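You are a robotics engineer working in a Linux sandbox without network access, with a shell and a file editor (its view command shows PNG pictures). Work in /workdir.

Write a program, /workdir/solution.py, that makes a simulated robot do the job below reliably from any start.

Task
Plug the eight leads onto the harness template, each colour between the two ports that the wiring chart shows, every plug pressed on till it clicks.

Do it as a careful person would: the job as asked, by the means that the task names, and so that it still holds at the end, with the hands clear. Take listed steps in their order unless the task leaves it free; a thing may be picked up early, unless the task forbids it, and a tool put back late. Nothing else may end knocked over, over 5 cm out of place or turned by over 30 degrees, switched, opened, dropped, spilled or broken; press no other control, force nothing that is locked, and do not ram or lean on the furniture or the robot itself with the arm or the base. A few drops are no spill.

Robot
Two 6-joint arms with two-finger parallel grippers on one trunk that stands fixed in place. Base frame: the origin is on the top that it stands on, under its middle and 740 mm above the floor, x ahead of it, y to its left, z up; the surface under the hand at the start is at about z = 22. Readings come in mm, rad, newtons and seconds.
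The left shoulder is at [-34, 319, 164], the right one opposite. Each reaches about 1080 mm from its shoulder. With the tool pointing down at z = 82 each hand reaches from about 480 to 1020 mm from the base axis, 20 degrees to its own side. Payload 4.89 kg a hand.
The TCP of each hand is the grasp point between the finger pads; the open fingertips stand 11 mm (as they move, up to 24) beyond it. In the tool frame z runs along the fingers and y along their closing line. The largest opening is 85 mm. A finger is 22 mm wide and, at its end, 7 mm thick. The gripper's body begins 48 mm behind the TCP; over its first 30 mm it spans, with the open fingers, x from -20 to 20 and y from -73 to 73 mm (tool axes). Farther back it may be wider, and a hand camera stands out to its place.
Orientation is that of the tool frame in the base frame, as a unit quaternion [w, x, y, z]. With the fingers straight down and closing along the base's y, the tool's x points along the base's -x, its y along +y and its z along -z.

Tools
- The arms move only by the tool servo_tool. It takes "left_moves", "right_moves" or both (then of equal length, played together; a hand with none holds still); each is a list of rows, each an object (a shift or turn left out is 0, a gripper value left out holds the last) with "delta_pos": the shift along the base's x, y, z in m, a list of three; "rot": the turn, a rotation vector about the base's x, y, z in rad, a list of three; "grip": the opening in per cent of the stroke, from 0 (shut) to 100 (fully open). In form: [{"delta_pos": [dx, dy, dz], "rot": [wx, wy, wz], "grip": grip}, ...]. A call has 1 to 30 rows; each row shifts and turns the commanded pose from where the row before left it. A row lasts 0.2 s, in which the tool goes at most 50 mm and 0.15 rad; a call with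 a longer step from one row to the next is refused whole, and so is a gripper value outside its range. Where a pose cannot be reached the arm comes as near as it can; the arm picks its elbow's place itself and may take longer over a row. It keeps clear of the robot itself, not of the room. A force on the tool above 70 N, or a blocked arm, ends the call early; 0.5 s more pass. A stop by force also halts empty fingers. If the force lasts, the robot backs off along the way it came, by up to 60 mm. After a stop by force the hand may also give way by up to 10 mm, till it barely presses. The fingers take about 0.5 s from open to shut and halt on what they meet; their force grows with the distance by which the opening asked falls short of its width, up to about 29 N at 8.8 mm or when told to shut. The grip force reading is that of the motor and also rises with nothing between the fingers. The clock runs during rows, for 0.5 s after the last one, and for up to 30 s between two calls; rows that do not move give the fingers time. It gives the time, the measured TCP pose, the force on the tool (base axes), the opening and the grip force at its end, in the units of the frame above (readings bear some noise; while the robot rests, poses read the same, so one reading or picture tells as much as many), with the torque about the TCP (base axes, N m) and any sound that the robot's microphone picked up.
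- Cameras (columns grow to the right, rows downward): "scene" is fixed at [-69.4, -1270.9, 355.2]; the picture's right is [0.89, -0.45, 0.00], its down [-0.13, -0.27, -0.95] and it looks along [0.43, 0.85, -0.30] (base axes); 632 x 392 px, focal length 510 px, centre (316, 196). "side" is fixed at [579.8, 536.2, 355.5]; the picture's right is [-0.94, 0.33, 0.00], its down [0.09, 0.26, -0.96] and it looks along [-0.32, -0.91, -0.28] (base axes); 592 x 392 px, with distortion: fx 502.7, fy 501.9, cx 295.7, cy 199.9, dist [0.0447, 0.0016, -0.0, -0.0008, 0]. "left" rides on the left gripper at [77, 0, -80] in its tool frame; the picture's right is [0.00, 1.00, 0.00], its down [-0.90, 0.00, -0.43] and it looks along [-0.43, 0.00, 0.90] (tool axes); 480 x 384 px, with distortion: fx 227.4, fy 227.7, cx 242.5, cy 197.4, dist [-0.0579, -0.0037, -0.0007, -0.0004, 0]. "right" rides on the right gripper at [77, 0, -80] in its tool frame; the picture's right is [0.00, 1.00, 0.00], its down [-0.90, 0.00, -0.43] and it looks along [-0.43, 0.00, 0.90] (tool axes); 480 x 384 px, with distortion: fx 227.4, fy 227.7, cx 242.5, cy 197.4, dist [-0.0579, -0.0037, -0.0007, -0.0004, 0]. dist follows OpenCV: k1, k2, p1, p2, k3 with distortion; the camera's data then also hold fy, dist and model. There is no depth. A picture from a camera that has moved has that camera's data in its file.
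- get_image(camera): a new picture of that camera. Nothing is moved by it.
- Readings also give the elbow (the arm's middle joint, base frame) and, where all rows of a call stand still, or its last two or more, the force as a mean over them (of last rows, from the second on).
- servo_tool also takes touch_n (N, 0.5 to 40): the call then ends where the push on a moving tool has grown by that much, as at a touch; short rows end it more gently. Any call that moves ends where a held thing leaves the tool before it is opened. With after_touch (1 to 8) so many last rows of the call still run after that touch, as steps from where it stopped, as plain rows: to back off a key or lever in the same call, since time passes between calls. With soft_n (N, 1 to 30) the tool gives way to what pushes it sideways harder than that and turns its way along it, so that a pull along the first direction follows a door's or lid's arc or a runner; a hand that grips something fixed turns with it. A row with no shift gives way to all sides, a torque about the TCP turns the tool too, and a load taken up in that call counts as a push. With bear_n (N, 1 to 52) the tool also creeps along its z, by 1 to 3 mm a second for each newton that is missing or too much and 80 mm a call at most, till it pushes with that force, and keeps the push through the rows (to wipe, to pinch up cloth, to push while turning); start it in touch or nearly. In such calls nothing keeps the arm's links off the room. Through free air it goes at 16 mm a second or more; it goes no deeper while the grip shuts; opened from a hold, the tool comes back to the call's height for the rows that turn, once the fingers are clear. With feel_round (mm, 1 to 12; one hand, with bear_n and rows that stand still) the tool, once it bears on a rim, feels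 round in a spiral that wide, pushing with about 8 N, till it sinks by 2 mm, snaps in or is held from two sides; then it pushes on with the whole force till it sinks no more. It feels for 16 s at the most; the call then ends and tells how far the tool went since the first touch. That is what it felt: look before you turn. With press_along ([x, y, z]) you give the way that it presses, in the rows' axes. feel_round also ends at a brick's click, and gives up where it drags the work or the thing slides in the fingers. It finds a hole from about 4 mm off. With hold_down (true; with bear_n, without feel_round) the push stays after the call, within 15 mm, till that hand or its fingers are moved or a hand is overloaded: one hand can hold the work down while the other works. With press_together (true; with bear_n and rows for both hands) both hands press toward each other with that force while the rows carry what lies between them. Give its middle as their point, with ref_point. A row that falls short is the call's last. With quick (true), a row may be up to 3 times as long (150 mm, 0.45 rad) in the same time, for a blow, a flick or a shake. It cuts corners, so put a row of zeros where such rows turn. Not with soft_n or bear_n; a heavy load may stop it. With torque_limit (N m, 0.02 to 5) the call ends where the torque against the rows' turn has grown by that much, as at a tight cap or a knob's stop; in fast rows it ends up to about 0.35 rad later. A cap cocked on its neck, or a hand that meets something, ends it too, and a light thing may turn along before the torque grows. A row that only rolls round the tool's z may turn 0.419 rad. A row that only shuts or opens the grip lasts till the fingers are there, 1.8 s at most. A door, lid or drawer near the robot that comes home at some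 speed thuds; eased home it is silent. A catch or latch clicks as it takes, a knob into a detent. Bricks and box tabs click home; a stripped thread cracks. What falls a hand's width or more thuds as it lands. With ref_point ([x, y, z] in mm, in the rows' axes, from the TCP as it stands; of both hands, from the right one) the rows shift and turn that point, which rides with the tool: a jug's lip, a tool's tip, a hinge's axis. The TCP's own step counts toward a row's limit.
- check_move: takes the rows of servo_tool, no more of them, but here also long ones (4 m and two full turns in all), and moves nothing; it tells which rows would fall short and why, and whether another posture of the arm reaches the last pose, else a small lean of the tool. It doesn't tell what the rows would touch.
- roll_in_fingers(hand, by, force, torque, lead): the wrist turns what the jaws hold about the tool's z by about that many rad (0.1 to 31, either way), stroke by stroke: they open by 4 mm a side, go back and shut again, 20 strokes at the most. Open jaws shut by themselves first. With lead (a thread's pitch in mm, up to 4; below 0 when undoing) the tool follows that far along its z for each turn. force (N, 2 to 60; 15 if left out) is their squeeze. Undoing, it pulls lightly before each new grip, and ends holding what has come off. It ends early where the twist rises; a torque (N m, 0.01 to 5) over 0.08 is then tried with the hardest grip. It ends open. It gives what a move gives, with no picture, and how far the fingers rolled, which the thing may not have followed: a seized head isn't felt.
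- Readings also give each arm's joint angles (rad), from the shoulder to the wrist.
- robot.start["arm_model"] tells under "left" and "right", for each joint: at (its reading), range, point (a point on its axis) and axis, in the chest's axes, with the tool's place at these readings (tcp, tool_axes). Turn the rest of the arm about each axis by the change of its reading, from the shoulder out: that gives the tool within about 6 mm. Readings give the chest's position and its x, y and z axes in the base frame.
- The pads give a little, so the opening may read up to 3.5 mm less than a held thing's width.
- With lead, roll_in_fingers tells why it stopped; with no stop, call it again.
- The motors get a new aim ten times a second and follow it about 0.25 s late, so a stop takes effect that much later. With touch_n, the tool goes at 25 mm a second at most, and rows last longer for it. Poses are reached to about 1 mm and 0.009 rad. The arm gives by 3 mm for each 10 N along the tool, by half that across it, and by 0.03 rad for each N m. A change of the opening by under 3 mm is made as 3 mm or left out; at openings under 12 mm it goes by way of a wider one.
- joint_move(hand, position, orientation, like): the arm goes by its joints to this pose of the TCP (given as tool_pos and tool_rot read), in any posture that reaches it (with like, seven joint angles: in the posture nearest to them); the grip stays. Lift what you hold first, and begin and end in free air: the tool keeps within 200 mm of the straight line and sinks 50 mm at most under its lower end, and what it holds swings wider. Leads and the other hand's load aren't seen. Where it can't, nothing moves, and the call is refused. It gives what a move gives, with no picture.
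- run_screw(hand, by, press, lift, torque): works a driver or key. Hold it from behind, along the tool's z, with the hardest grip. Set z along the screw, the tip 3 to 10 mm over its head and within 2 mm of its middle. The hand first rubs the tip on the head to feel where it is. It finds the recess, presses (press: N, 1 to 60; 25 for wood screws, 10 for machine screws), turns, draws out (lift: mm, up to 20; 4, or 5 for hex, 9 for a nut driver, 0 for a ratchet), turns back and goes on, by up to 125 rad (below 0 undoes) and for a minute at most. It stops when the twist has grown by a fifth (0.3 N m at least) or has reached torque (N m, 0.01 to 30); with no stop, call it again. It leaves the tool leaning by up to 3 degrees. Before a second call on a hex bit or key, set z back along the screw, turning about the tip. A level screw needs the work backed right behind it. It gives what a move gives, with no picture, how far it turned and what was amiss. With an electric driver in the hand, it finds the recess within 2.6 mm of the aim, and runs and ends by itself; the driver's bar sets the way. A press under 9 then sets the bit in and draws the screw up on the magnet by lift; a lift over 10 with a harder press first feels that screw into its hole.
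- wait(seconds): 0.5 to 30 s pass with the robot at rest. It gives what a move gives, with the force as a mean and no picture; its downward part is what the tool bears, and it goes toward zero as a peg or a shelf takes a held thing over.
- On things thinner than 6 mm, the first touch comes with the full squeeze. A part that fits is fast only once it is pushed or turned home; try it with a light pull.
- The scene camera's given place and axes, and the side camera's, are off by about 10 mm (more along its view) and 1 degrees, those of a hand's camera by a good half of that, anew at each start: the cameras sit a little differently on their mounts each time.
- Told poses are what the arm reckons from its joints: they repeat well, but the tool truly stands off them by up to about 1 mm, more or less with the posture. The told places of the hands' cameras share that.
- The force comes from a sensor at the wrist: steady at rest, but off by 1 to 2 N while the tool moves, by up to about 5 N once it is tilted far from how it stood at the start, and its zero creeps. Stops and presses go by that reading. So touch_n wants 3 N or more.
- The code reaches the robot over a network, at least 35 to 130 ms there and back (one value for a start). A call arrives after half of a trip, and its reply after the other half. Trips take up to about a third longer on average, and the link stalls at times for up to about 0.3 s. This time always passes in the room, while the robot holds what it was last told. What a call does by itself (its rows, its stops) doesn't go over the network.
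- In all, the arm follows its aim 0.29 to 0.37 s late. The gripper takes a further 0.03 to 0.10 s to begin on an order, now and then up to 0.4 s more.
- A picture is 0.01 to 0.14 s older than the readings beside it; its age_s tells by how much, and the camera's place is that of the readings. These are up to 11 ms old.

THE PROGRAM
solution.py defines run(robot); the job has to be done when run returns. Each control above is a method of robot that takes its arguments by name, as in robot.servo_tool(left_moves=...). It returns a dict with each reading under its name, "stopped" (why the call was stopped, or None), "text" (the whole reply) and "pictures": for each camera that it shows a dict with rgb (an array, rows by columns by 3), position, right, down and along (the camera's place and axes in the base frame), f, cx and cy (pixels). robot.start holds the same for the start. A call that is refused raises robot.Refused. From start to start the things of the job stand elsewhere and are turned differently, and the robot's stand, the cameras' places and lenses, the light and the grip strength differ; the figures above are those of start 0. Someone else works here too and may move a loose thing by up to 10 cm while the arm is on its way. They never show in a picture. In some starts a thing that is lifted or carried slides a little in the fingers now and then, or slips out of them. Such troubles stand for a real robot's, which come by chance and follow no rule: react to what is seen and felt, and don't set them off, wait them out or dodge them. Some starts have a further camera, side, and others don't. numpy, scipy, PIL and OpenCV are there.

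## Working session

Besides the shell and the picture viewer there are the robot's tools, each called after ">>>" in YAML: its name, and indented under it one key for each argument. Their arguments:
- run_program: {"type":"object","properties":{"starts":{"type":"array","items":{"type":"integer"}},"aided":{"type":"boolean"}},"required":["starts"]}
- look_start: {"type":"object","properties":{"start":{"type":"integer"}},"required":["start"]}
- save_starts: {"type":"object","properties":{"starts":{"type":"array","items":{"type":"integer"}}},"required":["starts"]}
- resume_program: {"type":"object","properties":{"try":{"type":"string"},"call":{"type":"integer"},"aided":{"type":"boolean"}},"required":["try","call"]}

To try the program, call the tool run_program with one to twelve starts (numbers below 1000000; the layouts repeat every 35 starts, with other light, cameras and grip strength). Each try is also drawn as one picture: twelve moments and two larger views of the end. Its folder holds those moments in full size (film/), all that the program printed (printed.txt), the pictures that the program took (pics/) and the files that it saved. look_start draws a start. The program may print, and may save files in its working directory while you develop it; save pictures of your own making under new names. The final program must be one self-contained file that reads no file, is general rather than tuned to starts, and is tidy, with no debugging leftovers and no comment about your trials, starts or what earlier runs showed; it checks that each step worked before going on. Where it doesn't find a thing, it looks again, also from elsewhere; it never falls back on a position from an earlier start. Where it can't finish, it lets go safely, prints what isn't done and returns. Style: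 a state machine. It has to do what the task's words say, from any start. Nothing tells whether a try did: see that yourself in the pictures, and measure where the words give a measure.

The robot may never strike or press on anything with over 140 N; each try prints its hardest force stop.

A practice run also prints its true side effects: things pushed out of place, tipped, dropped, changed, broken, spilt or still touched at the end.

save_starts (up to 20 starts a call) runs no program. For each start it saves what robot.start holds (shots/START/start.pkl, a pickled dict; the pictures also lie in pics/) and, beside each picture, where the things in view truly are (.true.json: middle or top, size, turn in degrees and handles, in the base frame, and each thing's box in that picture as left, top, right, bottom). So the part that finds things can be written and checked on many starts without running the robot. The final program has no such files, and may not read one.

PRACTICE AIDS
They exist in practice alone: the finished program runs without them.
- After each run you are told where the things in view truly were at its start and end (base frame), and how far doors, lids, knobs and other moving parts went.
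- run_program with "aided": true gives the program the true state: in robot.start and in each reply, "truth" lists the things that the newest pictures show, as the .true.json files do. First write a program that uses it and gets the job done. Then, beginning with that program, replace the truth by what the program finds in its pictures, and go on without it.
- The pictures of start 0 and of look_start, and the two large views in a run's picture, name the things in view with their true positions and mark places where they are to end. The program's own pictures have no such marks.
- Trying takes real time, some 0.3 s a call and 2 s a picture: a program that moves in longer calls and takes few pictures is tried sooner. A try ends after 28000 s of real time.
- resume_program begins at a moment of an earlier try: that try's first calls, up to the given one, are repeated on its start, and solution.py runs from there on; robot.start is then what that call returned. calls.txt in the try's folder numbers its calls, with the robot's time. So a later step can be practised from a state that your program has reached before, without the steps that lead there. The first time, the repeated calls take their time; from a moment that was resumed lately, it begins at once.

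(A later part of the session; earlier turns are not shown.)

```bash
cd /workdir/dev; cat parts/p5_look.py
```

```text
# ---------------------------------------------------------------- looking about

class Eyes:
    """Finds the template, the chart and the plugs, and keeps the room's maps up to date."""

    def __init__(self, hand):
        self.hand, self.room = hand, hand.room
        self.board = self.chart = self.wiring = None
        self.balance = np.ones(3, np.float32)
        shape = self.room.grid.shape[:2]
        self.bench, self.bare = np.zeros(shape, bool), np.zeros(shape, bool)
        self.cords = {colour: np.zeros(shape, bool) for colour in COLOURS}
        self.hints = {colour: np.zeros(shape, np.float32) for colour in COLOURS}
        self.loose = {colour: [] for colour in COLOURS}
        self.stations, self.references = [], []

    def look_from(self, pose, lowest=70.0):
        self.hand.travel(pose, opening=STROKE, lowest=lowest, rest=1)
        return self.hand.look()

    def vantage(self, targets, eyes, spread=25.0):
        """The pose, quickest to reach, that puts the camera at one of these places with the targets in view."""
        hand, targets, eyes = self.hand, np.atleast_2d(targets), np.atleast_2d(eyes)
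        bearing = hand.arm.bearing(targets.mean(0))
        turns = np.array(list(itertools.product(np.r_[hand.pose[3], bearing + np.arange(-150, 151, 15)],
                                                (-25, -12, 0, 6, 12, 25, 38, 50))))
        poses = np.hstack([np.repeat(eyes, len(turns), 0), np.tile(turns, (len(eyes), 1))])
        axes = tool_axes(poses)
        x, y, z = np.einsum("tni,nij->jtn", targets[:, None] - poses[:, :3], axes)
        depth, high = 0.9 * z - 0.43 * x, 0.9 * x + 0.43 * z
        poses[:, :3] -= axes @ CAMERA
        seen = (high - spread > -0.05 * depth) & (high + spread < 0.75 * depth) & (abs(y) + spread < 0.95 * depth)
        lowest = np.where(self.room.beside("board", poses) < 45, max(hand.arches - 13, 30), 30)
        poses = poses[seen.all(0) & (poses[:, 2] > lowest)]
        effort = np.linalg.norm(poses[:, :3] - hand.pose[:3], axis=1) + 5 * np.hypot(*(poses - hand.pose)[:, 3:].T)
        effort += 0.8 * abs(poses[:, 3] - bearing) + 2 * abs(poses[:, 4] - 15)
        clear = hand.margin(poses, STROKE) > 12 if len(poses) else np.zeros(0, bool)
        return poses[clear][effort[clear].argmin()] if clear.any() else None

    def find_board(self):
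        """Finds the template, and from several views of it how the camera sits on the hand."""
        hand = self.hand
        for x, y in ((380, -390), (380, -200), (380, -600), (480, -390), (330, -390)):
            first = self.look_from([x, y, 250, 0, 10], lowest=250)
            rough = spot_board(first)
            if rough is not None:
                break
        else:
            raise Stuck("the template is not in sight")
        self.room.put_board(rough)
        self.room.planes = [chart_solid(np.r_[on_board(rough, [OUTLINE[1] + 5, 0, 0])[:2], rough[3]])]
        pictures = [first.picture]
        for x, y, z, yaw, pitch in ((45, 0, 125, 0, 12), (10, -40, 85, 80, 5), (30, 0, 70, 0, 38), (10, 60, 85, -95, 5),
                                    (20, 40, 110, -150, -10)):
            pose = np.r_[on_board(rough, [x, y, z]), yaw + rough[3], pitch]
            if hand.margin(pose, STROKE)[0] > 8:
                pictures.append(self.look_from(pose).picture)
        fits = [fit_board(pictures, lambda x: (x[:4], x[4:]), np.r_[shifted(rough, first.axes @ shift), shift, 0, 0, 0],
                          lambda x: np.r_[x[4:7] / 20, (x[2] - BOARD_TOP) * 0.5], (12, 9, 7, 5, 3, 2, 1.5))
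                for shift in itertools.product((-9, 0, 9), (-9, 0, 9), (0,))]
        x, share = max(fits, key=lambda fit: fit[1])
        if share < 0.4:
            raise Stuck("the template's edges do not fit")
        self.board, hand.mount = x[:4], x[4:]
        self.room.put_board(self.board)
        around = box_grid((-200, 100, -260, 260), 4.0)
        outside = ~in_box(around, np.array(OUTLINE) * 1.15)
        around = on_board(self.board, around) * [1, 1, 0]
        views = [View(p, hand.mount) for p in pictures]
        tone = np.median(np.vstack([v.sample(around)[outside & v.shows(around)] for v in views]), 0)
        self.balance = (WOOD / tone).astype(np.float32)

    def board_views(self):
        """Views of the template's four quarters, from the same poses each time."""
        if self.stations:
            return [self.look_from(pose, lowest=110) for pose in self.stations]
        stations, views = [], []
        for x, y in ((60, -93), (-60, -93), (-60, 93), (60, 93)):
            middle = on_board(self.board, [x, y, 0])
            pose = self.vantage(middle, [middle + (dx, 0, 210) for dx in (0, -15)], spread=72)
            if pose is not None:
                stations.append(pose)
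                views.append(self.look_from(pose, lowest=110))
        self.stations = stations
        return views

    def stray(self, colour, seated):
        return find_stray(self.board_views(), self.references, self.balance, self.board, colour, seated)

    def find_wiring(self):
        near = np.r_[on_board(self.board, [OUTLINE[1] + 40, 0, 0])[:2], self.board[3]]
        views = []
        for x, y, z, yaw, pitch in ((90, 0, 250, -175, 25), (80, 60, 220, -165, 25), (80, -60, 220, -180, 25),
                                    (40, 0, 280, -175, 30)):
            pose = np.r_[on_board(self.board, [x, y, z]), yaw + self.board[3], pitch]
            if self.hand.margin(pose, STROKE)[0] > 10:
                views.append(self.look_from(pose))
                reading = read_chart(views, self.balance, near)
                if reading:
                    self.chart, self.wiring = reading
                    behind = level(self.board[3])
                    self.room.planes = [chart_solid(self.chart), [(-behind, -behind @ self.chart - CHART_DEPTH)]]
                    return
        raise Stuck("the chart cannot be read")

    def hidden(self, view, points):
        """Whether the template or the chart stands between the camera and points beside the template."""
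        rise = (view.eye - points) / (view.eye[2] - points[..., 2:])
        covered = np.zeros(points.shape[:-1], bool)
        for name in ("board", "parts"):
            top = self.room.layers[name][0]
            covered |= (self.room.beside(name, points + rise * (top - points[..., 2:])) < 1) & (points[..., 2] < top)
        return covered

    def scan(self, views):
        """Takes in from these views where the bench is bare, and where cords and loose plugs lie."""
        room, sightings = self.room, []
        nearest = np.full(self.bench.shape, np.inf)
        for view in views:
            corners = room.cells(view.eye + np.outer((-1.2, 1.2), (1, 1, 0)) * view.eye[2])
            part = tuple(slice(*ends) for ends in corners)
            flat = room.grid[part] + UP * 2
            rgb = cv2.GaussianBlur(view.rgb * self.balance, (0, 0), 0.6)
            ground = ground_of(rgb, 60 * view.focal[0] / view.eye[2])
            tint, shade = chroma(rgb), rgb[..., 0] / ground[..., 0]
            wood = (abs(tint[..., 0] + 4) < 25) & (abs(tint[..., 1]) < 11) & (shade > 0.74) & (shade < 1.3)
            wood &= rgb[..., 0] > 0.35 * np.percentile(rgb[:200, :, 0], 70)
            likes = np.dstack([likeness(rgb, ground, colour) for colour in COLOURS] + [wood]).astype(np.float32)
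            tinted = (view.sample(flat, rgb / ground) - 1) @ unit(CORD_TINTS).T
            away = np.linalg.norm((flat - view.eye)[..., :2], axis=-1) / view.eye[2]
            seen = view.shows(flat) & (away < 1.15) & ~self.hidden(view, flat)
            low, high = view.sample(flat, likes), view.sample(flat + UP * 9, likes)
            wood, best = np.zeros_like(self.bench), seen & (away < nearest[part])
            wood[part] = (low[..., -1] > 0.6) & seen
            self.bench |= wood
            nearest[part][best], self.bare[part][best] = away[best], wood[part][best]
            for k, colour in enumerate(COLOURS):
                self.cords[colour][part][best] = ((tinted.argmax(-1) == k) & (tinted[..., k] > 0.22))[best]
                self.hints[colour][part][best] = high[..., k][best]
                blobs = self.blobs(view, rgb, colour, flat[0, 0] + UP * 9, high[..., k] > 0.5, wood)
                sightings += [(doubt, colour, place) for doubt, place in blobs]
        for colour in COLOURS:
            kept = [p for p in self.loose[colour] if nearest[room.cells(p)] > 0.8]
            rivals = [p for other in HUES for p in self.loose[other] if colour not in HUES]
            for _, _, place in sorted((s for s in sightings if s[1] == colour), key=lambda s: s[0]):
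                if all(np.linalg.norm((place - p)[:2]) > gap for ps, gap in ((kept, 15), (rivals, 12)) for p in ps):
                    kept.append(place)
            self.loose[colour] = kept

    def blobs(self, view, rgb, colour, corner, mask, wood):
        """(doubt, place) of each plug-sized blob with bench around it, in a map that begins at that corner."""
        room, found = self.room, []
        count, _, stats, centres = cv2.connectedComponentsWithStats(
            cv2.morphologyEx(mask.astype(np.uint8), cv2.MORPH_OPEN, disc(3)))
        for stat, centre in zip(stats[1:], centres[1:]):
            place = corner + np.r_[centre[::-1], 0] * room.STEP
            away = np.linalg.norm((place - view.eye)[:2]) / view.eye[2]
            ring = place + level(np.arange(0, 360, 10.0)) * 22
            around = wood[room.cells(ring)].sum() / max((room.beside("board", ring) > 8).sum(), 12)
            if not (100 < stat[cv2.CC_STAT_AREA] * room.STEP ** 2 < 600 and stat[2:4].max() * room.STEP < 36
                    and away < 1.1 and around > 0.4 and view.shows(place + (ring - place) * 0.6).all()
                    and min(room.beside("board", place) - 2, room.beside("clutter", place) - 4) > 0
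                    and room.gap(place[None], skip=room.layers)[0] > 2):
                continue
            tone = np.median(view.sample((place + (ring - place) * 0.15)[None], rgb)[0], 0)
            alike = np.linalg.norm(view.sample(ring[None], rgb)[0] - tone, axis=1) < 0.2 * np.linalg.norm(tone)
            if alike.mean() < 0.2 and could_be(tone, colour):
                found.append((away + 1 - around + 2 * alike.mean(), place))
        return found

    def hunches(self, colour, centre, reach):
        """The few places within reach where the bench shows most of a colour, be it no whole plug."""
        room, places = self.room, []
        allowed = (np.linalg.norm((room.grid - centre)[..., :2], axis=-1) < reach) & (room.layers["clutter"][1] > 4)
        allowed &= (room.layers["board"][1] > 0) & ((room.layers["loose"][1] > 2) | (colour in HUES))
        density = cv2.GaussianBlur(self.hints[colour] * allowed, (0, 0), 2.8)
        while len(places) < 3 and density.max() > 0.3:
            places.append(room.grid[np.unravel_index(density.argmax(), density.shape)] + UP * 11)
            density[np.linalg.norm((room.grid - places[-1])[..., :2], axis=-1) < 25] = 0
        return places

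    def survey(self):
        """Looks over the bench all round the template."""
        views = []
        for x, y in ((195, 325), (45, 315), (-105, 315), (10, 0), (-105, -315), (45, -315), (195, -335)):
            spot = on_board(self.board, [x, y, 0]) * [1, 1, 0]
            poses = [np.r_[spot + [dx, 0, 150], 0, pitch] for dx, pitch in ((0, 15), (-20, 10), (30, 25), (60, 35))]
            views += [self.look_from(p, lowest=150) for p in [p for p in poses if self.hand.margin(p, STROKE)[0] > 10][:1]]
        room = self.room
        room.put("clutter", 50.0, np.zeros_like(self.bench))
        self.scan(views)
        top = cv2.morphologyEx(self.bench.astype(np.uint8), cv2.MORPH_OPEN, disc(16))
        past_edge = room.grid[..., 1] < np.percentile(room.grid[top > 0][:, 1], 1)
        room.put("edge", -100.0, past_edge)
        clutter = ~self.bench & ~past_edge & (room.layers["board"][1] > 30)
        clutter = cv2.morphologyEx(clutter.astype(np.uint8), cv2.MORPH_OPEN, disc(11))
        room.put("clutter", 50.0, clutter > 0)
        for places in self.loose.values():
            places[:] = [p for p in places if room.beside("clutter", p) > 6]

    def glance(self, places, spread=55.0):
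        """Looks down on these places of the bench from as near as shows them all; gives the view, or None."""
        middle = np.mean(places, 0) * [1, 1, 0]
        for height, aside in ((200, 0), (230, 0), (230, 40), (270, 40), (320, 80)):
            pose = self.vantage(places, middle + UP * height + aside * level(np.arange(0, 360, 45.0)), spread)
            if pose is not None:
                view = self.look_from(pose, lowest=100)
                self.scan([view])
                return view
        return None

    def wholeness(self, view, colour):
        """Near 1 if the cord runs unbroken from plug to plug, much less if another lies across it."""
        ends, step = np.array(self.loose[colour][:2]), 0.6
        low, high = ends.min(0) - 110, ends.max(0) + 110
        grid = box_grid((low[0], high[0], low[1], high[1]), step) + UP * 2
        rgb = cv2.GaussianBlur(view.sample(grid, view.rgb.astype(np.float32)) * self.balance, (0, 0), 0.8)
        others = [c for c in COLOURS if c != colour
                  and (c == "black" or any(in_box(p, (low[0] - 150, high[0] + 150, low[1], high[1])) for p in self.loose[c]))]
        share = cord_share(rgb / ground_of(rgb, 90) - 1, colour, others or ["white"])
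        share[~view.shows(grid)] = 0
        unseen = self.hidden(view, grid) | (self.room.beside("board", grid) < 8)
        ridge = (share > 0.35) & (share >= cv2.dilate(share, disc(1))) & ~unseen
        plugs = [np.linalg.norm(grid - view.at_height(view.project(p), 2.0), axis=-1) < 9 for p in ends]
        for floor in np.arange(1.4, 0.1, -0.05):
            _, parts = cv2.connectedComponents(((share > floor) | unseen | plugs[0] | plugs[1]).astype(np.uint8))
            if plugs[0].any() and set(parts[plugs[0]]) & set(parts[plugs[1]]):
                on_cord = ridge & np.isin(parts, parts[plugs[0]])
                return floor / np.median(share[on_cord]) if on_cord.any() else 1.0
        return 0.0

    def cord_toward(self, colour, place):
        """A point of the cord a hand's width from the plug at that place, or None."""
        _, parts = cv2.connectedComponents(cv2.dilate(self.cords[colour].astype(np.uint8), disc(2)))
        away = np.linalg.norm((self.room.grid - place)[..., :2], axis=-1)
        own = np.isin(parts, parts[self.cords[colour] & (away < 16)]) & (away > 45) & (away < 65)
        return np.median(self.room.grid[own], 0) if own.any() else None

    def hooked(self, colour):
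        """Whether a cord goes from its plug in under the template's near edge, and on behind its foot."""
        def local(points):
            return (np.reshape(points, (-1, 3)) - self.board[:3]) @ spin(self.board[3])
        near, right = OUTLINE[0], OUTLINE[2]
        plugs = local(self.loose[colour])
        cord = local(self.room.grid[self.cords[colour] | (self.hints[colour] > 0.5)])
        x, y, _ = cord[in_box(cord, (near - 42, near - 2, right - 25, right + 120))].T
        if in_box(plugs, (near - 170, near, right - 80, right + 120)).sum() != 1 or len(x) < 15 or x.max() < near - 22:
            return False
        return np.polyval(np.polyfit(x, y, int(np.ptp(x) > 22)), FOOT[0]) > FOOT[1] - 3

    def past_foot(self, place):
        return (place - on_board(self.board, FOOT)) @ level(self.board[3]) > 0

    def bare_without(self, colour):
        def around(mask, cells):
            return cv2.dilate(mask.astype(np.uint8), disc(cells)) > 0
        others = np.any([self.cords[c] for c in COLOURS if c not in (colour, "black")], 0)
        open_bench = (self.room.layers["clutter"][1] > 10) & (self.room.layers["board"][1] > 10)
        return self.bare | around(self.cords[colour], 8) & ~around(others, 1) & open_bench

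    def lifted(self, colour):
        """Takes a lead off the maps of the bench."""
        self.bare, self.loose[colour] = self.bare_without(colour), []
        self.cords[colour][:] = self.hints[colour][:] = False

    def elbow_room(self, colour):
        """For each cell, how far the bench is bare around it once that lead is gone."""
        taken = ~self.bare_without(colour)
        return self.room.distances(cv2.morphologyEx(taken.astype(np.uint8), cv2.MORPH_OPEN, disc(1)) > 0)

    def examine(self, colour, place):
        """Looks at a plug from three sides and gives how it lies, or None if there is none."""
        views, first = [], heading(self.hand.pose[:3] - place)
        for third in range(3):
            eyes = np.array([place + r * (level(first + 120.0 * third + a) * np.sin(t) + UP * np.cos(t))
                             for a in (0, -25, 25) for t in np.radians((36, 27)) for r in (150, 185)])
            ground = place * [1, 1, 0] + UP * 3
            open_view = [self.room.gap(ground + unit(e - ground) * np.arange(8, 140, 6.0)[:, None], ("loose",)).min() > 6
                         for e in eyes]
            for choice in (eyes[open_view], place + (eyes - place) * [0.25, 0.25, 1.15]):
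                pose = self.vantage(place, choice) if len(choice) else None
                if pose is not None:
                    views.append(self.look_from(pose, lowest=min(pose[2], self.hand.pose[2])))
                    break
        fits = []
        for with_metal in (False, True):
            plug = fit_plug(views, self.balance, place, colour, with_metal)
            fits += [plug] if plug and plug.match > 0.45 else []
            if fits and fits[0].match > 0.75:
                break
        return max(fits, key=lambda fit: fit.match, default=None)
```

```bash
cd /workdir/dev; sed -n 1,260p parts/p6_plan.py
```

```text
# ---------------------------------------------------------------- grasps

@dataclass
class Grasp:
    """A hold on a plug, and how the plug then sits in the hand."""
    pose: np.ndarray
    opening: float
    mouth: np.ndarray   # from the fingertips, in tool axes; of a loose hold, the point that is set on the bench
    pitch: float        # at which the held plug is upright; of a loose hold, at which it is put down
    stub: float         # the stub's heading from the yaw, at that pitch
    cost: float
    cover: float = 0.0  # the length of the body between the pads; 0 of a loose hold
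    lean: float = 0.0   # of a pinch on its end, by how much the plug still leans when it is put down

    @property
    def firm(self):
        return self.cover >= 10.5

    @property
    def tipping(self):
        """How far the hand drags a leaning plug's top, with its rim on the bench, to tip it upright."""
        lean = np.radians(self.lean)
        return (HEIGHT - 2) * np.sin(lean) + COLLAR_RADIUS * (1 - np.cos(lean)) + 2.3 * (lean > 0)

    def over(self, place, yaw):
        """The pose that holds the plug upright with its mouth at that place."""
        return np.r_[place - tool_axes([0, 0, 0, yaw, self.pitch]) @ self.mouth, yaw, self.pitch]

    def stub_at(self, poses):
        """The end of the held plug's stub, and its direction, at these poses."""
        upright, axes = tool_axes([0, 0, 0, 0, self.pitch]), tool_axes(poses)
        way = axes @ (level(self.stub) @ upright)
        return poses[..., :3] + axes @ (self.mouth + STUB_HEIGHT * upright[2]) + STUB_REACH * way, way


def hold_across(plug, yaw, pitch):
    """The grasp at that yaw and pitch whose pads cover most of the body, or None."""
    axes = tool_axes([0, 0, 0, yaw, pitch])
    axis, stub = plug.axis @ axes, plug.stub @ axes
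    axis = unit(axis * [1, 0, 1])
    middles = np.stack(np.meshgrid(np.arange(-12, 12.1, 0.5), 0, np.arange(-12, 8.1, 0.5)), -1).reshape(-1, 3)
    corners = np.array([[-FINGER_HALF_WIDTH, 0, 0], [FINGER_HALF_WIDTH, 0, 0]]) - middles[:, None]
    lying, in_the_way = plug.tilt > 60, abs(stub[1]) > 0.7
    if lying and abs(stub[1]) > 0.45:
        return None
    fits = plug.middle[2] + (corners @ axes[2]).min(1) >= (1.5 if lying else 4.5)
    fits &= BODY_MIDDLE + (corners @ axis).min(1) >= (1.0 if lying else 4.0)
    if in_the_way:
        fits &= middles[:, 2] + axis[2] * (STUB_HEIGHT - BODY_MIDDLE) >= STUB_RADIUS + 0.2
    line = middles[:, None] + axis * (np.arange(COLLAR_HEIGHT + 0.5, HEIGHT) - BODY_MIDDLE)[:, None]
    covered = ramp(np.minimum(-line[..., 2], FINGER_HALF_WIDTH - abs(line[..., 0])), 0, 3).sum(1)
    covered = np.where(fits, covered - 0.01 * abs(middles[:, 0]), 0)
    if covered.max() < 2.5:
        return None
    middle = middles[covered.argmax()]
    upright = np.degrees(np.arctan2(axis[0], -axis[2]))
    stub = tool_axes([0, 0, 0, 0, upright]) @ stub
    askew = np.degrees(np.arcsin(min(abs(stub[1]), 1)))
    if not in_the_way:
        stub[1] = np.clip(stub[1], -0.45 * abs(stub[0]), 0.45 * abs(stub[0]))
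    cost = (14 - covered.max()) / 5 + (upright / 30) ** 2 + (min(askew, 45) / 25) ** 2
    return Grasp(np.r_[plug.middle - axes @ middle, yaw, pitch], 30.0 + 6 * (askew > 30), middle - axis * BODY_MIDDLE,
                 upright, heading(stub), cost, covered.max())


def across_grasps(hand, plug):
    """The grasps across a plug's body that the arm and the room allow, and from which it can be turned upright."""
    if plug.tilt < 25:
        yaws = heading(plug.stub) + np.array([0, -20, 20, -40, 40, -65, 65, 90])
        leans = (0, -15, 15, -30, 25, 35, 45)
    else:
        yaws, leans = heading(plug.axis) + np.array([0, -10, 10]), (-35, -30, -25, -15, 0, 15, 30, 45, 50, 55, 60)
    grasps = []
    for yaw, lean in itertools.product(hand.nearest_turn(plug.middle, np.r_[yaws, yaws + 180]), leans):
        pitch = lean + np.degrees(np.arctan2(plug.axis @ level(yaw), plug.axis[2]))
        grasp = hold_across(plug, yaw, pitch) if -41 < pitch < 66 else None
        if grasp:
            grasp.cost += (plug.axis @ level(yaw + 90) / 0.15) ** 2 * (plug.tilt >= 25)
            grasp.cost += 4 * ramp(pitch, 35, 50) * (not grasp.firm)
            grasps.append(grasp)
    return with_room(hand, grasps)


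def end_pinches(hand, plug):
    """Holds on the top end of a lying plug, clear of its stub, in which it can be tipped upright on the bench."""
    yaw, pitch = hand.nearest_turn(plug.middle, heading(plug.axis) + 180), max(90 - plug.tilt, 0) / 2 - 6
    axes, grasps = tool_axes([0, 0, 0, yaw, pitch]), []
    edge = plug.at(STUB_HEIGHT + (STUB_RADIUS + 0.5) / np.sin(np.radians(pitch + plug.tilt)))
    tip = np.r_[edge[:2], max(edge[2] - 1, RADIUS)] + FINGER_HALF_WIDTH * axes[:, 0] + 3.7 * axes[:, 2]
    for lean in (18, 26, 34):
        final = pitch + plug.tilt - lean
        final_axes = tool_axes([0, 0, 0, yaw, final])
        turned = final_axes @ axes.T @ plug.axes
        foot = (plug.middle - tip) @ axes + lowest_point(np.zeros(3), turned) * final_axes[2]
        grasps.append(Grasp(np.r_[tip, yaw, pitch], 30.0, foot, final, heading(turned[:, 0]) - yaw, (lean / 22) ** 2, 4.0, lean))
    return with_room(hand, grasps, narrowings=(0, 6, 9))


def toppling_grasps(hand, plug):
    """Holds on the top of a standing plug, in which it is turned about its stub and put down on its side."""
    grasps = []
    for turn, (pitch, final) in itertools.product((90, -90, 65, -65, 115, -115), ((45, -35), (-30, 50), (30, -40), (-15, 60))):
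        yaw = hand.nearest_turn(plug.middle, heading(plug.stub) + turn)
        hold = hold_across(plug, yaw, pitch)
        if hold:
            grasps.append(turning_grasp(plug, hold.pose, final, 30.0, abs(abs(turn) - 90) / 12 + (80 - abs(final - pitch)) / 10))
            grasps[-1].cover = 4.0
    return with_room(hand, grasps)


def turning_grasp(plug, pose, final, opening, cost):
    """The grasp at that pose, from which the plug is put down at the final pitch."""
    axes, final_axes = tool_axes(pose), tool_axes(np.r_[pose[:4], final])
    turned, middle = final_axes @ axes.T @ plug.axes, (plug.middle - pose[:3]) @ axes
    corner = FINGER_HALF_WIDTH * abs(np.sin(np.radians(final)))
    height = max(-lowest_point(np.zeros(3), turned), middle @ final_axes[2] + corner + 2)
    stub = -turned[:, 2] if plug.tilt > 120 else turned[:, 0]
    return Grasp(pose, opening, middle - height * final_axes[2], final, heading(stub) - pose[3], cost)


def with_room(hand, grasps, narrowings=(0, 6)):
    """Those grasps that the hand can come down to and shut in, dearer where it is tight."""
    kept = []
    shut = hand.margin([grasp.pose for grasp in grasps], 2 * RADIUS, skip=("pins",)) if grasps else []
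    for grasp in itertools.compress(grasps, np.greater_equal(shut, 0)):
        for narrower in narrowings:
            room = hand.margin([grasp.pose, shifted(grasp.pose, 40 * UP)], grasp.opening - narrower).min()
            if room > 0.5:
                grasp.opening -= narrower
                grasp.cost += narrower / 6 + 2 * ramp(room, 5, 0)
                kept.append(grasp)
                break
    return sorted(kept, key=lambda g: g.cost)


def loose_grasps(hand, plug, floor=0.0):
    """Grasps that will lift a plug though not turn it upright. One on its head is put down with its stub up."""
    grasps, on_head, lying = [], plug.tilt > 120, 60 < plug.tilt < 120
    for turn, pitch in itertools.product(range(0, 360, 30 if lying else 20), (0, -20, 20, -35, 35)):
        yaw = hand.nearest_turn(plug.middle, heading(plug.axis) + turn)
        final = np.clip(pitch - 90 * on_head * np.sign(plug.stub @ level(yaw)), -40, 60)
        corner = FINGER_HALF_WIDTH * abs(np.sin(np.radians(pitch)))
        cost = 4 * (plug.stub @ level(yaw + 90)) ** 2 + (9 - abs(final - pitch) / 10 if on_head else (pitch / 20) ** 2)
        cost += 3 * (lying and turn % 90 > 0)
        for aside in (0, -6, 6, -9, 9):
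            tip = np.r_[plug.middle[:2], floor + max(3.2 + 0.8 * corner, 2 + corner)] + aside * level(yaw)
            grasps.append(turning_grasp(plug, np.r_[tip, yaw, pitch], final, 36.0, cost + (aside / 5) ** 2))
    return with_room(hand, grasps)


# ---------------------------------------------------------------- leads

def arc_headings(chord, length, side):
    """A cord's heading all along it, if it bows in an arc to the left (1) or the right (-1) of its chord."""
    half = brentq(lambda a: np.sin(a) / a - min(np.linalg.norm(chord) / length, 0.99), 0.01, np.pi)
    return heading(chord) + side * np.degrees(half) * np.linspace(1, -1, 40)


def arc(start, end, length, side):
    return start + np.cumsum(level(arc_headings(end - start, length, side)), 0) * length / 40


def lost_in_bend(angle):
    """By how much a cord reaches less far if it has to bend by that much where it leaves its plug."""
    bend = np.radians(abs(wrap(angle)))
    return STUB_REACH * (1 - np.cos(bend)) + 9 * (bend - np.sin(bend))


@dataclass
class Lead:
    colour: str
    ports: dict                                  # name -> place of the pin's foot
    seated: dict = field(default_factory=dict)   # name -> heading of the plug's stub
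    side: int = 1                                # the cord is to bow left (1) or right of the way between the ports
    buried: float = 0.0                          # above 0 once another cord was seen to lie across it
    kinked: float = 0.0                          # the length that kinks take from it, raised when it gets taut
    hooked: bool = False                         # whether the cord runs behind a foot of the template
    toppled: bool = False                        # whether the plug that is to be drawn round that foot lies on its side
    moves: int = 0                               # how often its next plug was set aside
    setbacks: int = 0
    lost: int = 0                                # how often in a row none of its plugs was found
    failures: list = field(default_factory=list)  # the poses of grasps that came to nothing
    shunned: np.ndarray = None                   # the place of a plug by which the lead would not come free

    @property
    def span(self):
        first, second = self.ports.values()
        return second - first

    @property
    def length(self):
        return np.linalg.norm(self.span) + SLACK - self.kinked

    @property
    def free_ports(self):
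        return [name for name in self.ports if name not in self.seated]

    @property
    def anchor(self):
        return self.ports[next(iter(self.seated))] + UP * STUB_HEIGHT

    @property
    def anchor_stub(self):
        return next(iter(self.seated.values()))

    def reach(self, toward):
        """How far from the seated plug the other one gets in that heading, if its own stub points back."""
        return self.length - lost_in_bend(toward - self.anchor_stub)

    def reaches(self, place):
        return not self.seated or np.linalg.norm(place - self.anchor) < self.length + self.kinked + 25

    def shuns(self, place):
        return self.shunned is not None and np.linalg.norm((place - self.shunned)[:2]) < 25

    def warily(self, grasps):
        """The grasps, best first, made dearer where they are like one that failed."""
        for grasp in grasps:
            grasp.cost += 6 * sum((abs(grasp.pose - pose) < (15, 15, 15, 25, 18)).all() for pose in self.failures)
        return sorted(grasps, key=lambda grasp: grasp.cost)

    def bow(self, side):
        return arc(*self.ports.values(), self.length, side)

    def stub_wish(self, port):
        """The heading that the stub at that port should have for the cord to bow as planned."""
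        first, *_, last = arc_headings(self.span, self.length, 0.85 * self.side)
        return first if port == next(iter(self.ports)) else last + 180

    def turn_wish(self, plug, place, stub):
        """How far to turn the second plug on its way to that place and stub heading so that the cord gets no twist."""
        def bend(place, stub):
            chord = heading(place - self.anchor)
            return wrap(chord - self.anchor_stub) + wrap(stub + 180 - chord)
        return bend(place, stub) - bend(plug.middle, heading(plug.stub))

    def slack(self, grasp, poses):
        """The length of cord to spare between the seated plug and the held one."""
        fixed = level(self.anchor_stub)
        end, held = grasp.stub_at(poses)
        chord = end - self.anchor - STUB_REACH * fixed
        bends = np.arccos(np.clip([unit(chord) @ fixed, -(unit(chord) * held).sum(-1)], -1, 1))
        return self.length - 2 * STUB_REACH - np.linalg.norm(chord, axis=-1) - 9 * (bends - np.sin(bends)).sum(0)


@dataclass
class Plan:
    """What to do with a plug: seat it at a port with that yaw or, without a port, put it down at that pose."""
    plug: Plug
    grasp: Grasp
    cost: float
    port: str = None
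    yaw: float = None
    pose: np.ndarray = None
    stretch: bool = False     # whether the cord is pulled straight first
    thread: bool = False      # whether the lead's other plug is drawn through under the template first
    spot: np.ndarray = None   # where the lead's other plug is to rest till its turn
    way: list = None          # the way on which it is set there
```

```bash
cd /workdir/dev; sed -n 261,500p parts/p6_plan.py
```

```text
def plan_seating(hand, lead, plug, grasps, port):
    """The best of these grasps for seating a plug at a port, with the yaw there, or None."""
    place, wish, best = lead.ports[port], lead.stub_wish(port), None
    astray = np.array([0, -12, 12, -25, 25, -40, 40, -55, 55, -75, 75, -100, 100, -130, 130, 180])
    for grasp in grasps:
        if best and grasp.cost > best.cost:
            break
        yaws = hand.nearest_turn(place, wish + astray - grasp.stub)
        poses = [grasp.over(place + UP * height, yaw) for height in (2, HOVER, 110) for yaw in yaws]
        room = hand.margin(poses, RELEASE, skip=("pins",)).reshape(3, -1).min(0)
        costs = grasp.cost + np.minimum((astray / 35) ** 2, abs(astray) / 20) + 2 * ramp(room, 8, 0)
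        costs += 2 * ramp(hand.leeway(poses[:len(yaws)], PUSH), 3, -3)
        if lead.seated:
            twist = abs(yaws - astray - grasp.pose[3] - lead.turn_wish(plug, place, wish))
            costs += 4 * ramp(twist, 150, 300)
        costs[room < 1.5] = np.inf
        if costs.min() < (best.cost if best else np.inf):
            best = Plan(plug, grasp, costs.min(), port, yaws[costs.argmin()])
    return best


def spot_costs(hand, elbow_room, spots):
    """How ill suited these places on the bench are for putting a plug down and taking it up again."""
    room = hand.room
    from_base = np.linalg.norm((spots - hand.arm.shoulder)[..., :2], axis=-1)
    solid = room.gap(spots + UP * 20, skip=set(room.layers) - {"clutter"})
    return (5 * ramp(elbow_room[room.cells(spots)], 36, 0) ** 2 + 14 * ramp(room.beside("board", spots), 70, 0) ** 2
            + 14 * ramp(solid, 110, 0) ** 2 + 14 * ramp(room.beside("edge", spots), 70, 0) ** 2
            + 8 * ramp(from_base, 340, 200) ** 2)


def best_apart(spots, costs, count, gap):
    """(cost, spot) of the cheapest spots that lie that far apart."""
    spots, costs, best = spots.reshape(-1, 3), costs.flatten(), []
    for _ in range(count):
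        best.append((costs.min(), spots[costs.argmin()]))
        costs[np.linalg.norm(spots - best[-1][1], axis=1) < gap] += 1000
    return best


def resting_spots(hand, elbow_room, lead, port, wish):
    """(cost, spot) of places where the second plug may rest, best in the wished heading from the first one's port."""
    turns, shares = np.meshgrid(np.arange(-180, 180, 4.0), np.arange(0.55, 0.88, 0.04))
    ways = level(wish + turns)
    spots = lead.ports[port] * [1, 1, 0] + ways * (shares * (lead.length - lost_in_bend(turns)))[..., None]
    costs = sum(spot_costs(hand, elbow_room, spots + ways * by) for by in (0, DRAG)) * 0.6
    return best_apart(spots, costs + (turns / 70) ** 2 + 5 * (0.87 - shares), 8, 28)


def plan_lay_out(hand, elbow_room, lead, plan):
    """Adds to a first plug's plan how the hanging one is set down and dragged upright; tells whether it can be."""
    grasp, port, length = plan.grasp, lead.ports[plan.port], lead.length
    hover = grasp.over(port + UP * HOVER, plan.yaw)
    stations = [(OVERHANG - DRAG, length + 60), (OVERHANG - DRAG, length - 18), (0.36 * length - DRAG, 0.93 * length - 12),
                (0.57 * length - 0.7 * DRAG, 0.82 * length - 9), (0.75 * length - 0.3 * DRAG, 0.66 * length - 6),
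                (0.87 * length, 0.5 * length - 3)]
    options = itertools.product(resting_spots(hand, elbow_room, lead, plan.port, plan.yaw + grasp.stub),
                                ((1, 0), (0.8, 0.5), (0.5, 2), (0, 4)), ((6, 0), (5, 0.3), (3, 1.5)))
    for cost, spot, share, last in sorted(((a + b + c, spot, share, last) for (a, spot), (share, b), (last, c) in options),
                                          key=lambda option: option[0]):
        yaw = plan.yaw + share * wrap(heading(spot - port) - plan.yaw - grasp.stub)
        way = [grasp.over(spot - level(yaw + grasp.stub) * back + UP * height, yaw) for back, height in stations[:last]]
        way += [np.r_[hover[:2], max(0.4 * length, hover[2]), hover[3:]], hover]
        if hand.margin(way, RELEASE).min() > 1 and hand.margin(hand.steps(way, 100), RELEASE).min() > 1:
            plan.cost, plan.spot, plan.way = plan.cost + cost, spot, way
            return True
    return False


def plan_drawing(hand, lead, plug, other):
    """The way on which the held plug draws its cord out from under the template; empty if it lies clear of it."""
    room, chord = hand.room, (plug.middle - other) * [1, 1, 0]
    side = np.sign(wrap(heading(plug.stub) - heading(-chord)))
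    lies = np.vstack([arc(plug.middle, other, lead.length, side), np.linspace(plug.middle, other)])
    if room.beside("board", lies).min() > 6:
        return []
    along = np.arange(15, lead.length, 5.0)
    for turn in sorted(np.arange(-120, 121, 6.0), key=abs):
        if (room.beside("board", other + along[:, None] * level(heading(chord) + turn)) < np.minimum(0.3 * along, 30)).any():
            continue
        share = np.linspace(0, 1, 7)[1:]
        radii = np.linalg.norm(chord) + share ** 3 * (lead.length - 8 - np.linalg.norm(chord))
        shifts = radii[:, None] * level(heading(chord) + share * turn) - chord
        way = [shifted(hand.pose, shift) for shift in shifts]
        if hand.margin(hand.steps([hand.pose] + way, 100), RELEASE, skip=("loose",)).min() > 1:
            return way
    return []


def plan_tug(hand, lead):
    """The way on which the held plug pulls its cord away from the template, low over the bench."""
    ways = level(np.arange(0, 360, 10.0))
    out = ways[hand.room.beside("board", hand.pose[:3] + 100 * ways).argmax()]
    low = np.r_[hand.pose[:2], 55, hand.pose[3:]]
    far = lead.length + 30 - hand.room.beside("board", low)
    way = np.array([shifted(low, by * out) for by in np.arange(0, max(far, 60), 10)])
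    return way[:np.argmax(np.r_[hand.margin(way, RELEASE) < 2, True])]


def plan_peeling(hand, grasp, other, high):
    """The way on which the held plug rises over the other one, till the lead hangs free."""
    peeled = np.r_[other[:2] + OVERHANG * unit((hand.pose[:3] - other)[:2]), high[2], hand.pose[3], grasp.pitch]
    midway = (hand.pose + peeled) / 2 + 0.3 * (peeled - hand.pose) * [-0.6, -0.6, 0, 0, 0]
    if hand.margin(hand.steps([hand.pose, midway, peeled], 100)[2:], RELEASE).min() > 2:
        return [midway, peeled]
    return hand.route(high, RELEASE, high[2], over_board=high[2] - 40)[:1]


def way_round(hand, board, points):
    """A way by these points of the template's frame, as far as it is clear.

    The fingers close along the cord's pull, which would else draw the plug out from between them.
    """
    options = np.array(list(itertools.product((0, 20, 40, 60), [0], (0, 25), range(-90, 91, 15), (5, 20, 35, 45))), float)
    way, source = [hand.pose], on_board(board, np.add(FOOT, (-15, 50, 0)))
    for point in on_board(board, points):
        poses = options + np.r_[point, 0, 0]
        costs = abs(abs(wrap(poses[:, 3] - heading(source - point))) - 90) + 4 * options[:, 0] + 2 * options[:, 2]
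        costs += 1.5 * abs(poses[:, 4] - 30) + (poses[:, 3] - way[-1][3]) ** 2 / 80 + (poses[:, 3] / 10) ** 2
        clear = hand.margin(poses, RELEASE) > 14
        way += itertools.islice((pose for pose in poses[clear][costs[clear].argsort()]
                                 if hand.margin(hand.steps([way[-1], pose], 100), RELEASE).min() > 1), 1)
    if len(way) <= max(len(points) - 1, 1):
        raise Stuck("no clear way")
    return way[1:]


def best_setting(hand, elbow_room, lead, plug, grasp, spots, costs, cord):
    """The best plan to put a plug down on one of these spots, with its stub toward a point of its cord, or None."""
    costs = costs + spot_costs(hand, elbow_room, spots) + 6 * ramp(hand.room.beside("loose", spots), 35, 5)
    best, turns = None, np.arange(-135, 136, 15.0)
    for cost, spot in best_apart(spots, costs + 1000 * (hand.room.beside("board", spots) < 15), 14, 17):
        if best and grasp.cost + cost > best.cost:
            break
        stub = heading(cord - spot)
        yaws = hand.nearest_turn(spot, stub + turns - grasp.stub)
        poses = np.array([grasp.over(spot, yaw) for yaw in yaws])
        room = np.min([hand.margin(poses + np.pad(by * level(yaws) + UP * height, ((0, 0), (0, 2))), RELEASE)
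                       for by, height in ((0, 1), (grasp.tipping, 1), (0, STRETCH_HEIGHT))], 0)
        costs = grasp.cost + cost + (turns / 35) ** 2 + 2 * ramp(room, 10, 3) + 1000 * (room < 3)
        if lead.seated:
            costs += 6 * ramp(abs(yaws - turns - grasp.pose[3] - lead.turn_wish(plug, spot, stub)), 150, 300)
            costs += 1000 * (lead.slack(grasp, poses) < -5)
        else:
            costs += ((yaws - grasp.pose[3]) / 120) ** 2
        if costs.min() < (best.cost if best else 1000):
            best = Plan(plug, grasp, costs.min(), pose=poses[costs.argmin()])
    return best


def plan_setting(hand, elbow_room, lead, plug, grasp, near, cord):
    """The plan to put a plug down near a place, or None."""
    spots = (near * [1, 1, 0] + box_grid((-180, 181, -180, 181), 9.0)).reshape(-1, 3)
    costs = np.linalg.norm((spots - near)[:, :2], axis=1) / 30
    costs += 10 * ramp(np.linalg.norm((spots - plug.middle)[:, :2], axis=1), 60, 25) * (not grasp.cover or plug.tilt < 25)
    if lead.seated:
        spare = lead.reach(heading(spots - lead.anchor)) - np.linalg.norm(spots - lead.anchor, axis=1)
        costs += 8 * ramp(spare, 40, 5) + 1000 * (spare < 5)
    return best_setting(hand, elbow_room, lead, plug, grasp, spots, costs, lead.anchor if lead.seated else cord)


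def plan_near_foot(hand, elbow_room, lead, plug, families, foot, spots, costs):
    """The best plan to put a hooked lead's plug on one of these spots, by families of (penalty, grasps), or None."""
    plans = []
    for penalty, grasps in families:
        for grasp in lead.warily(grasps)[:4]:
            grasp.cost += penalty
            plans.append(best_setting(hand, elbow_room, lead, plug, grasp, spots, costs, foot))
    return min(filter(None, plans), key=lambda plan: plan.cost, default=None)


def plan_toppling(hand, elbow_room, lead, plug, board, other):
    """The plan to lay a plug on its side where its cord can draw it past the template's foot, or to move it there."""
    foot = on_board(board, FOOT) * [1, 1, 0]
    shares, turns = np.meshgrid(np.arange(0.72, 1.01, 0.04), np.arange(-48, -11, 3.0))
    reach = np.clip(lead.length - 25 - np.linalg.norm(other - foot), 150, 200)
    spots, costs = foot + reach * shares[..., None] * level(board[3] + turns), 10 * (1 - shares) + abs(turns + 28) / 10
    families = [(0, toppling_grasps(hand, plug) if plug.tilt < 25 else []), (9, across_grasps(hand, plug)),
                (14, loose_grasps(hand, plug))]
    return plan_near_foot(hand, elbow_room, lead, plug, families, foot + 100 * level(board[3] + 90), spots, costs)


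def plan_threading(hand, elbow_room, lead, plug, board):
    """The plan to draw the lead's other plug under the template by this one, and put it down off the corner."""
    foot = on_board(board, FOOT) * [1, 1, 0]
    radii, turns = np.meshgrid(np.arange(110, 191, 10.0), np.arange(-165, -107, 4.0))
    families = [(0, [grasp for grasp in across_grasps(hand, plug) if grasp.cover > 7]), (6, loose_grasps(hand, plug))]
    plan = plan_near_foot(hand, elbow_room, lead, plug, families, foot, foot + radii[..., None] * level(board[3] + turns), 0 * radii)
    if plan:
        plan.thread = True
        plan.cost += 30 * (not lead.toppled) + 10 * ramp(hand.room.beside("board", plug.middle), 25, 10)
    return plan


def plan_stretching(hand, elbow_room, lead, plug, grasp):
    """The plan to pull a second plug's cord straight and put the plug down at the end of it, or None."""
    headings, plans = heading(plug.middle - lead.anchor) + np.arange(-180, 180, 4.0), []
    for aside in (0, 45, 75):
        reach = lead.reach(headings) - lost_in_bend(aside)
        spots = lead.anchor * [1, 1, 0] + level(headings) * (reach - EASE)[:, None]
        lines = np.linspace(lead.anchor, spots + UP * (STRETCH_HEIGHT + STUB_HEIGHT), 50)[6:]
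        clear = hand.room.gap(lines, skip=("board", "loose", "edge")).min(0)
        costs = 3 * ramp(clear, 4, -3) + (wrap(headings - headings[45]) / 60) ** 2 + (aside / 60) ** 2
        plans.append(best_setting(hand, elbow_room, lead, plug, grasp, spots, costs, lead.anchor))
    plan = min(filter(None, plans), key=lambda plan: plan.cost, default=None)
    if plan:
        plan.stretch = True
    return plan


def plan_swing(hand, lead, grasp, goal):
    """A way for the second plug to a pose, on which the cord is neither taut nor trailing."""
    share, ways = np.linspace(0, 1, 15)[:, None], []
    hump = np.minimum(1, 4 * np.minimum(share, 1 - share))
    outward = unit(((hand.pose + goal)[:3] / 2 - hand.arm.shoulder) * [1, 1, 0])
    heights = np.arange(max(goal[2], 65), 340, 4.0)
    for lean, out, late in itertools.product((None, 0, 20), (0, 35, -35, 70), (1, 2, 0.5)):
        way = hand.pose + (goal - hand.pose) * share
        way[:, :3] += hump * out * outward
        way[:, 3:4] = hand.pose[3] + (goal[3] - hand.pose[3]) * share ** late
        if lean is not None:
            way[:, 4:] += hump * (lean - way[:, 4:])
        slack = lead.slack(grasp, (way * [1, 1, 0, 1, 1])[:, None] + heights[:, None] * [0, 0, 1, 0, 0])
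        way[:, 2] = heights[np.maximum((slack > 42).sum(1) - 1, 0)]
        way = list(way[1:]) + [goal]
        poses = hand.steps([hand.pose] + way, 60, 25)[1:]
        if hand.margin(poses, RELEASE).min() > 1.5:
            ways.append((lead.slack(grasp, poses[4:]).min(), way))
            if ways[-1][0] > 0:
                break
    if not ways:
        return hand.route(goal, RELEASE, 85, over_board=65)
    return max(ways, key=lambda option: option[0])[1]
```

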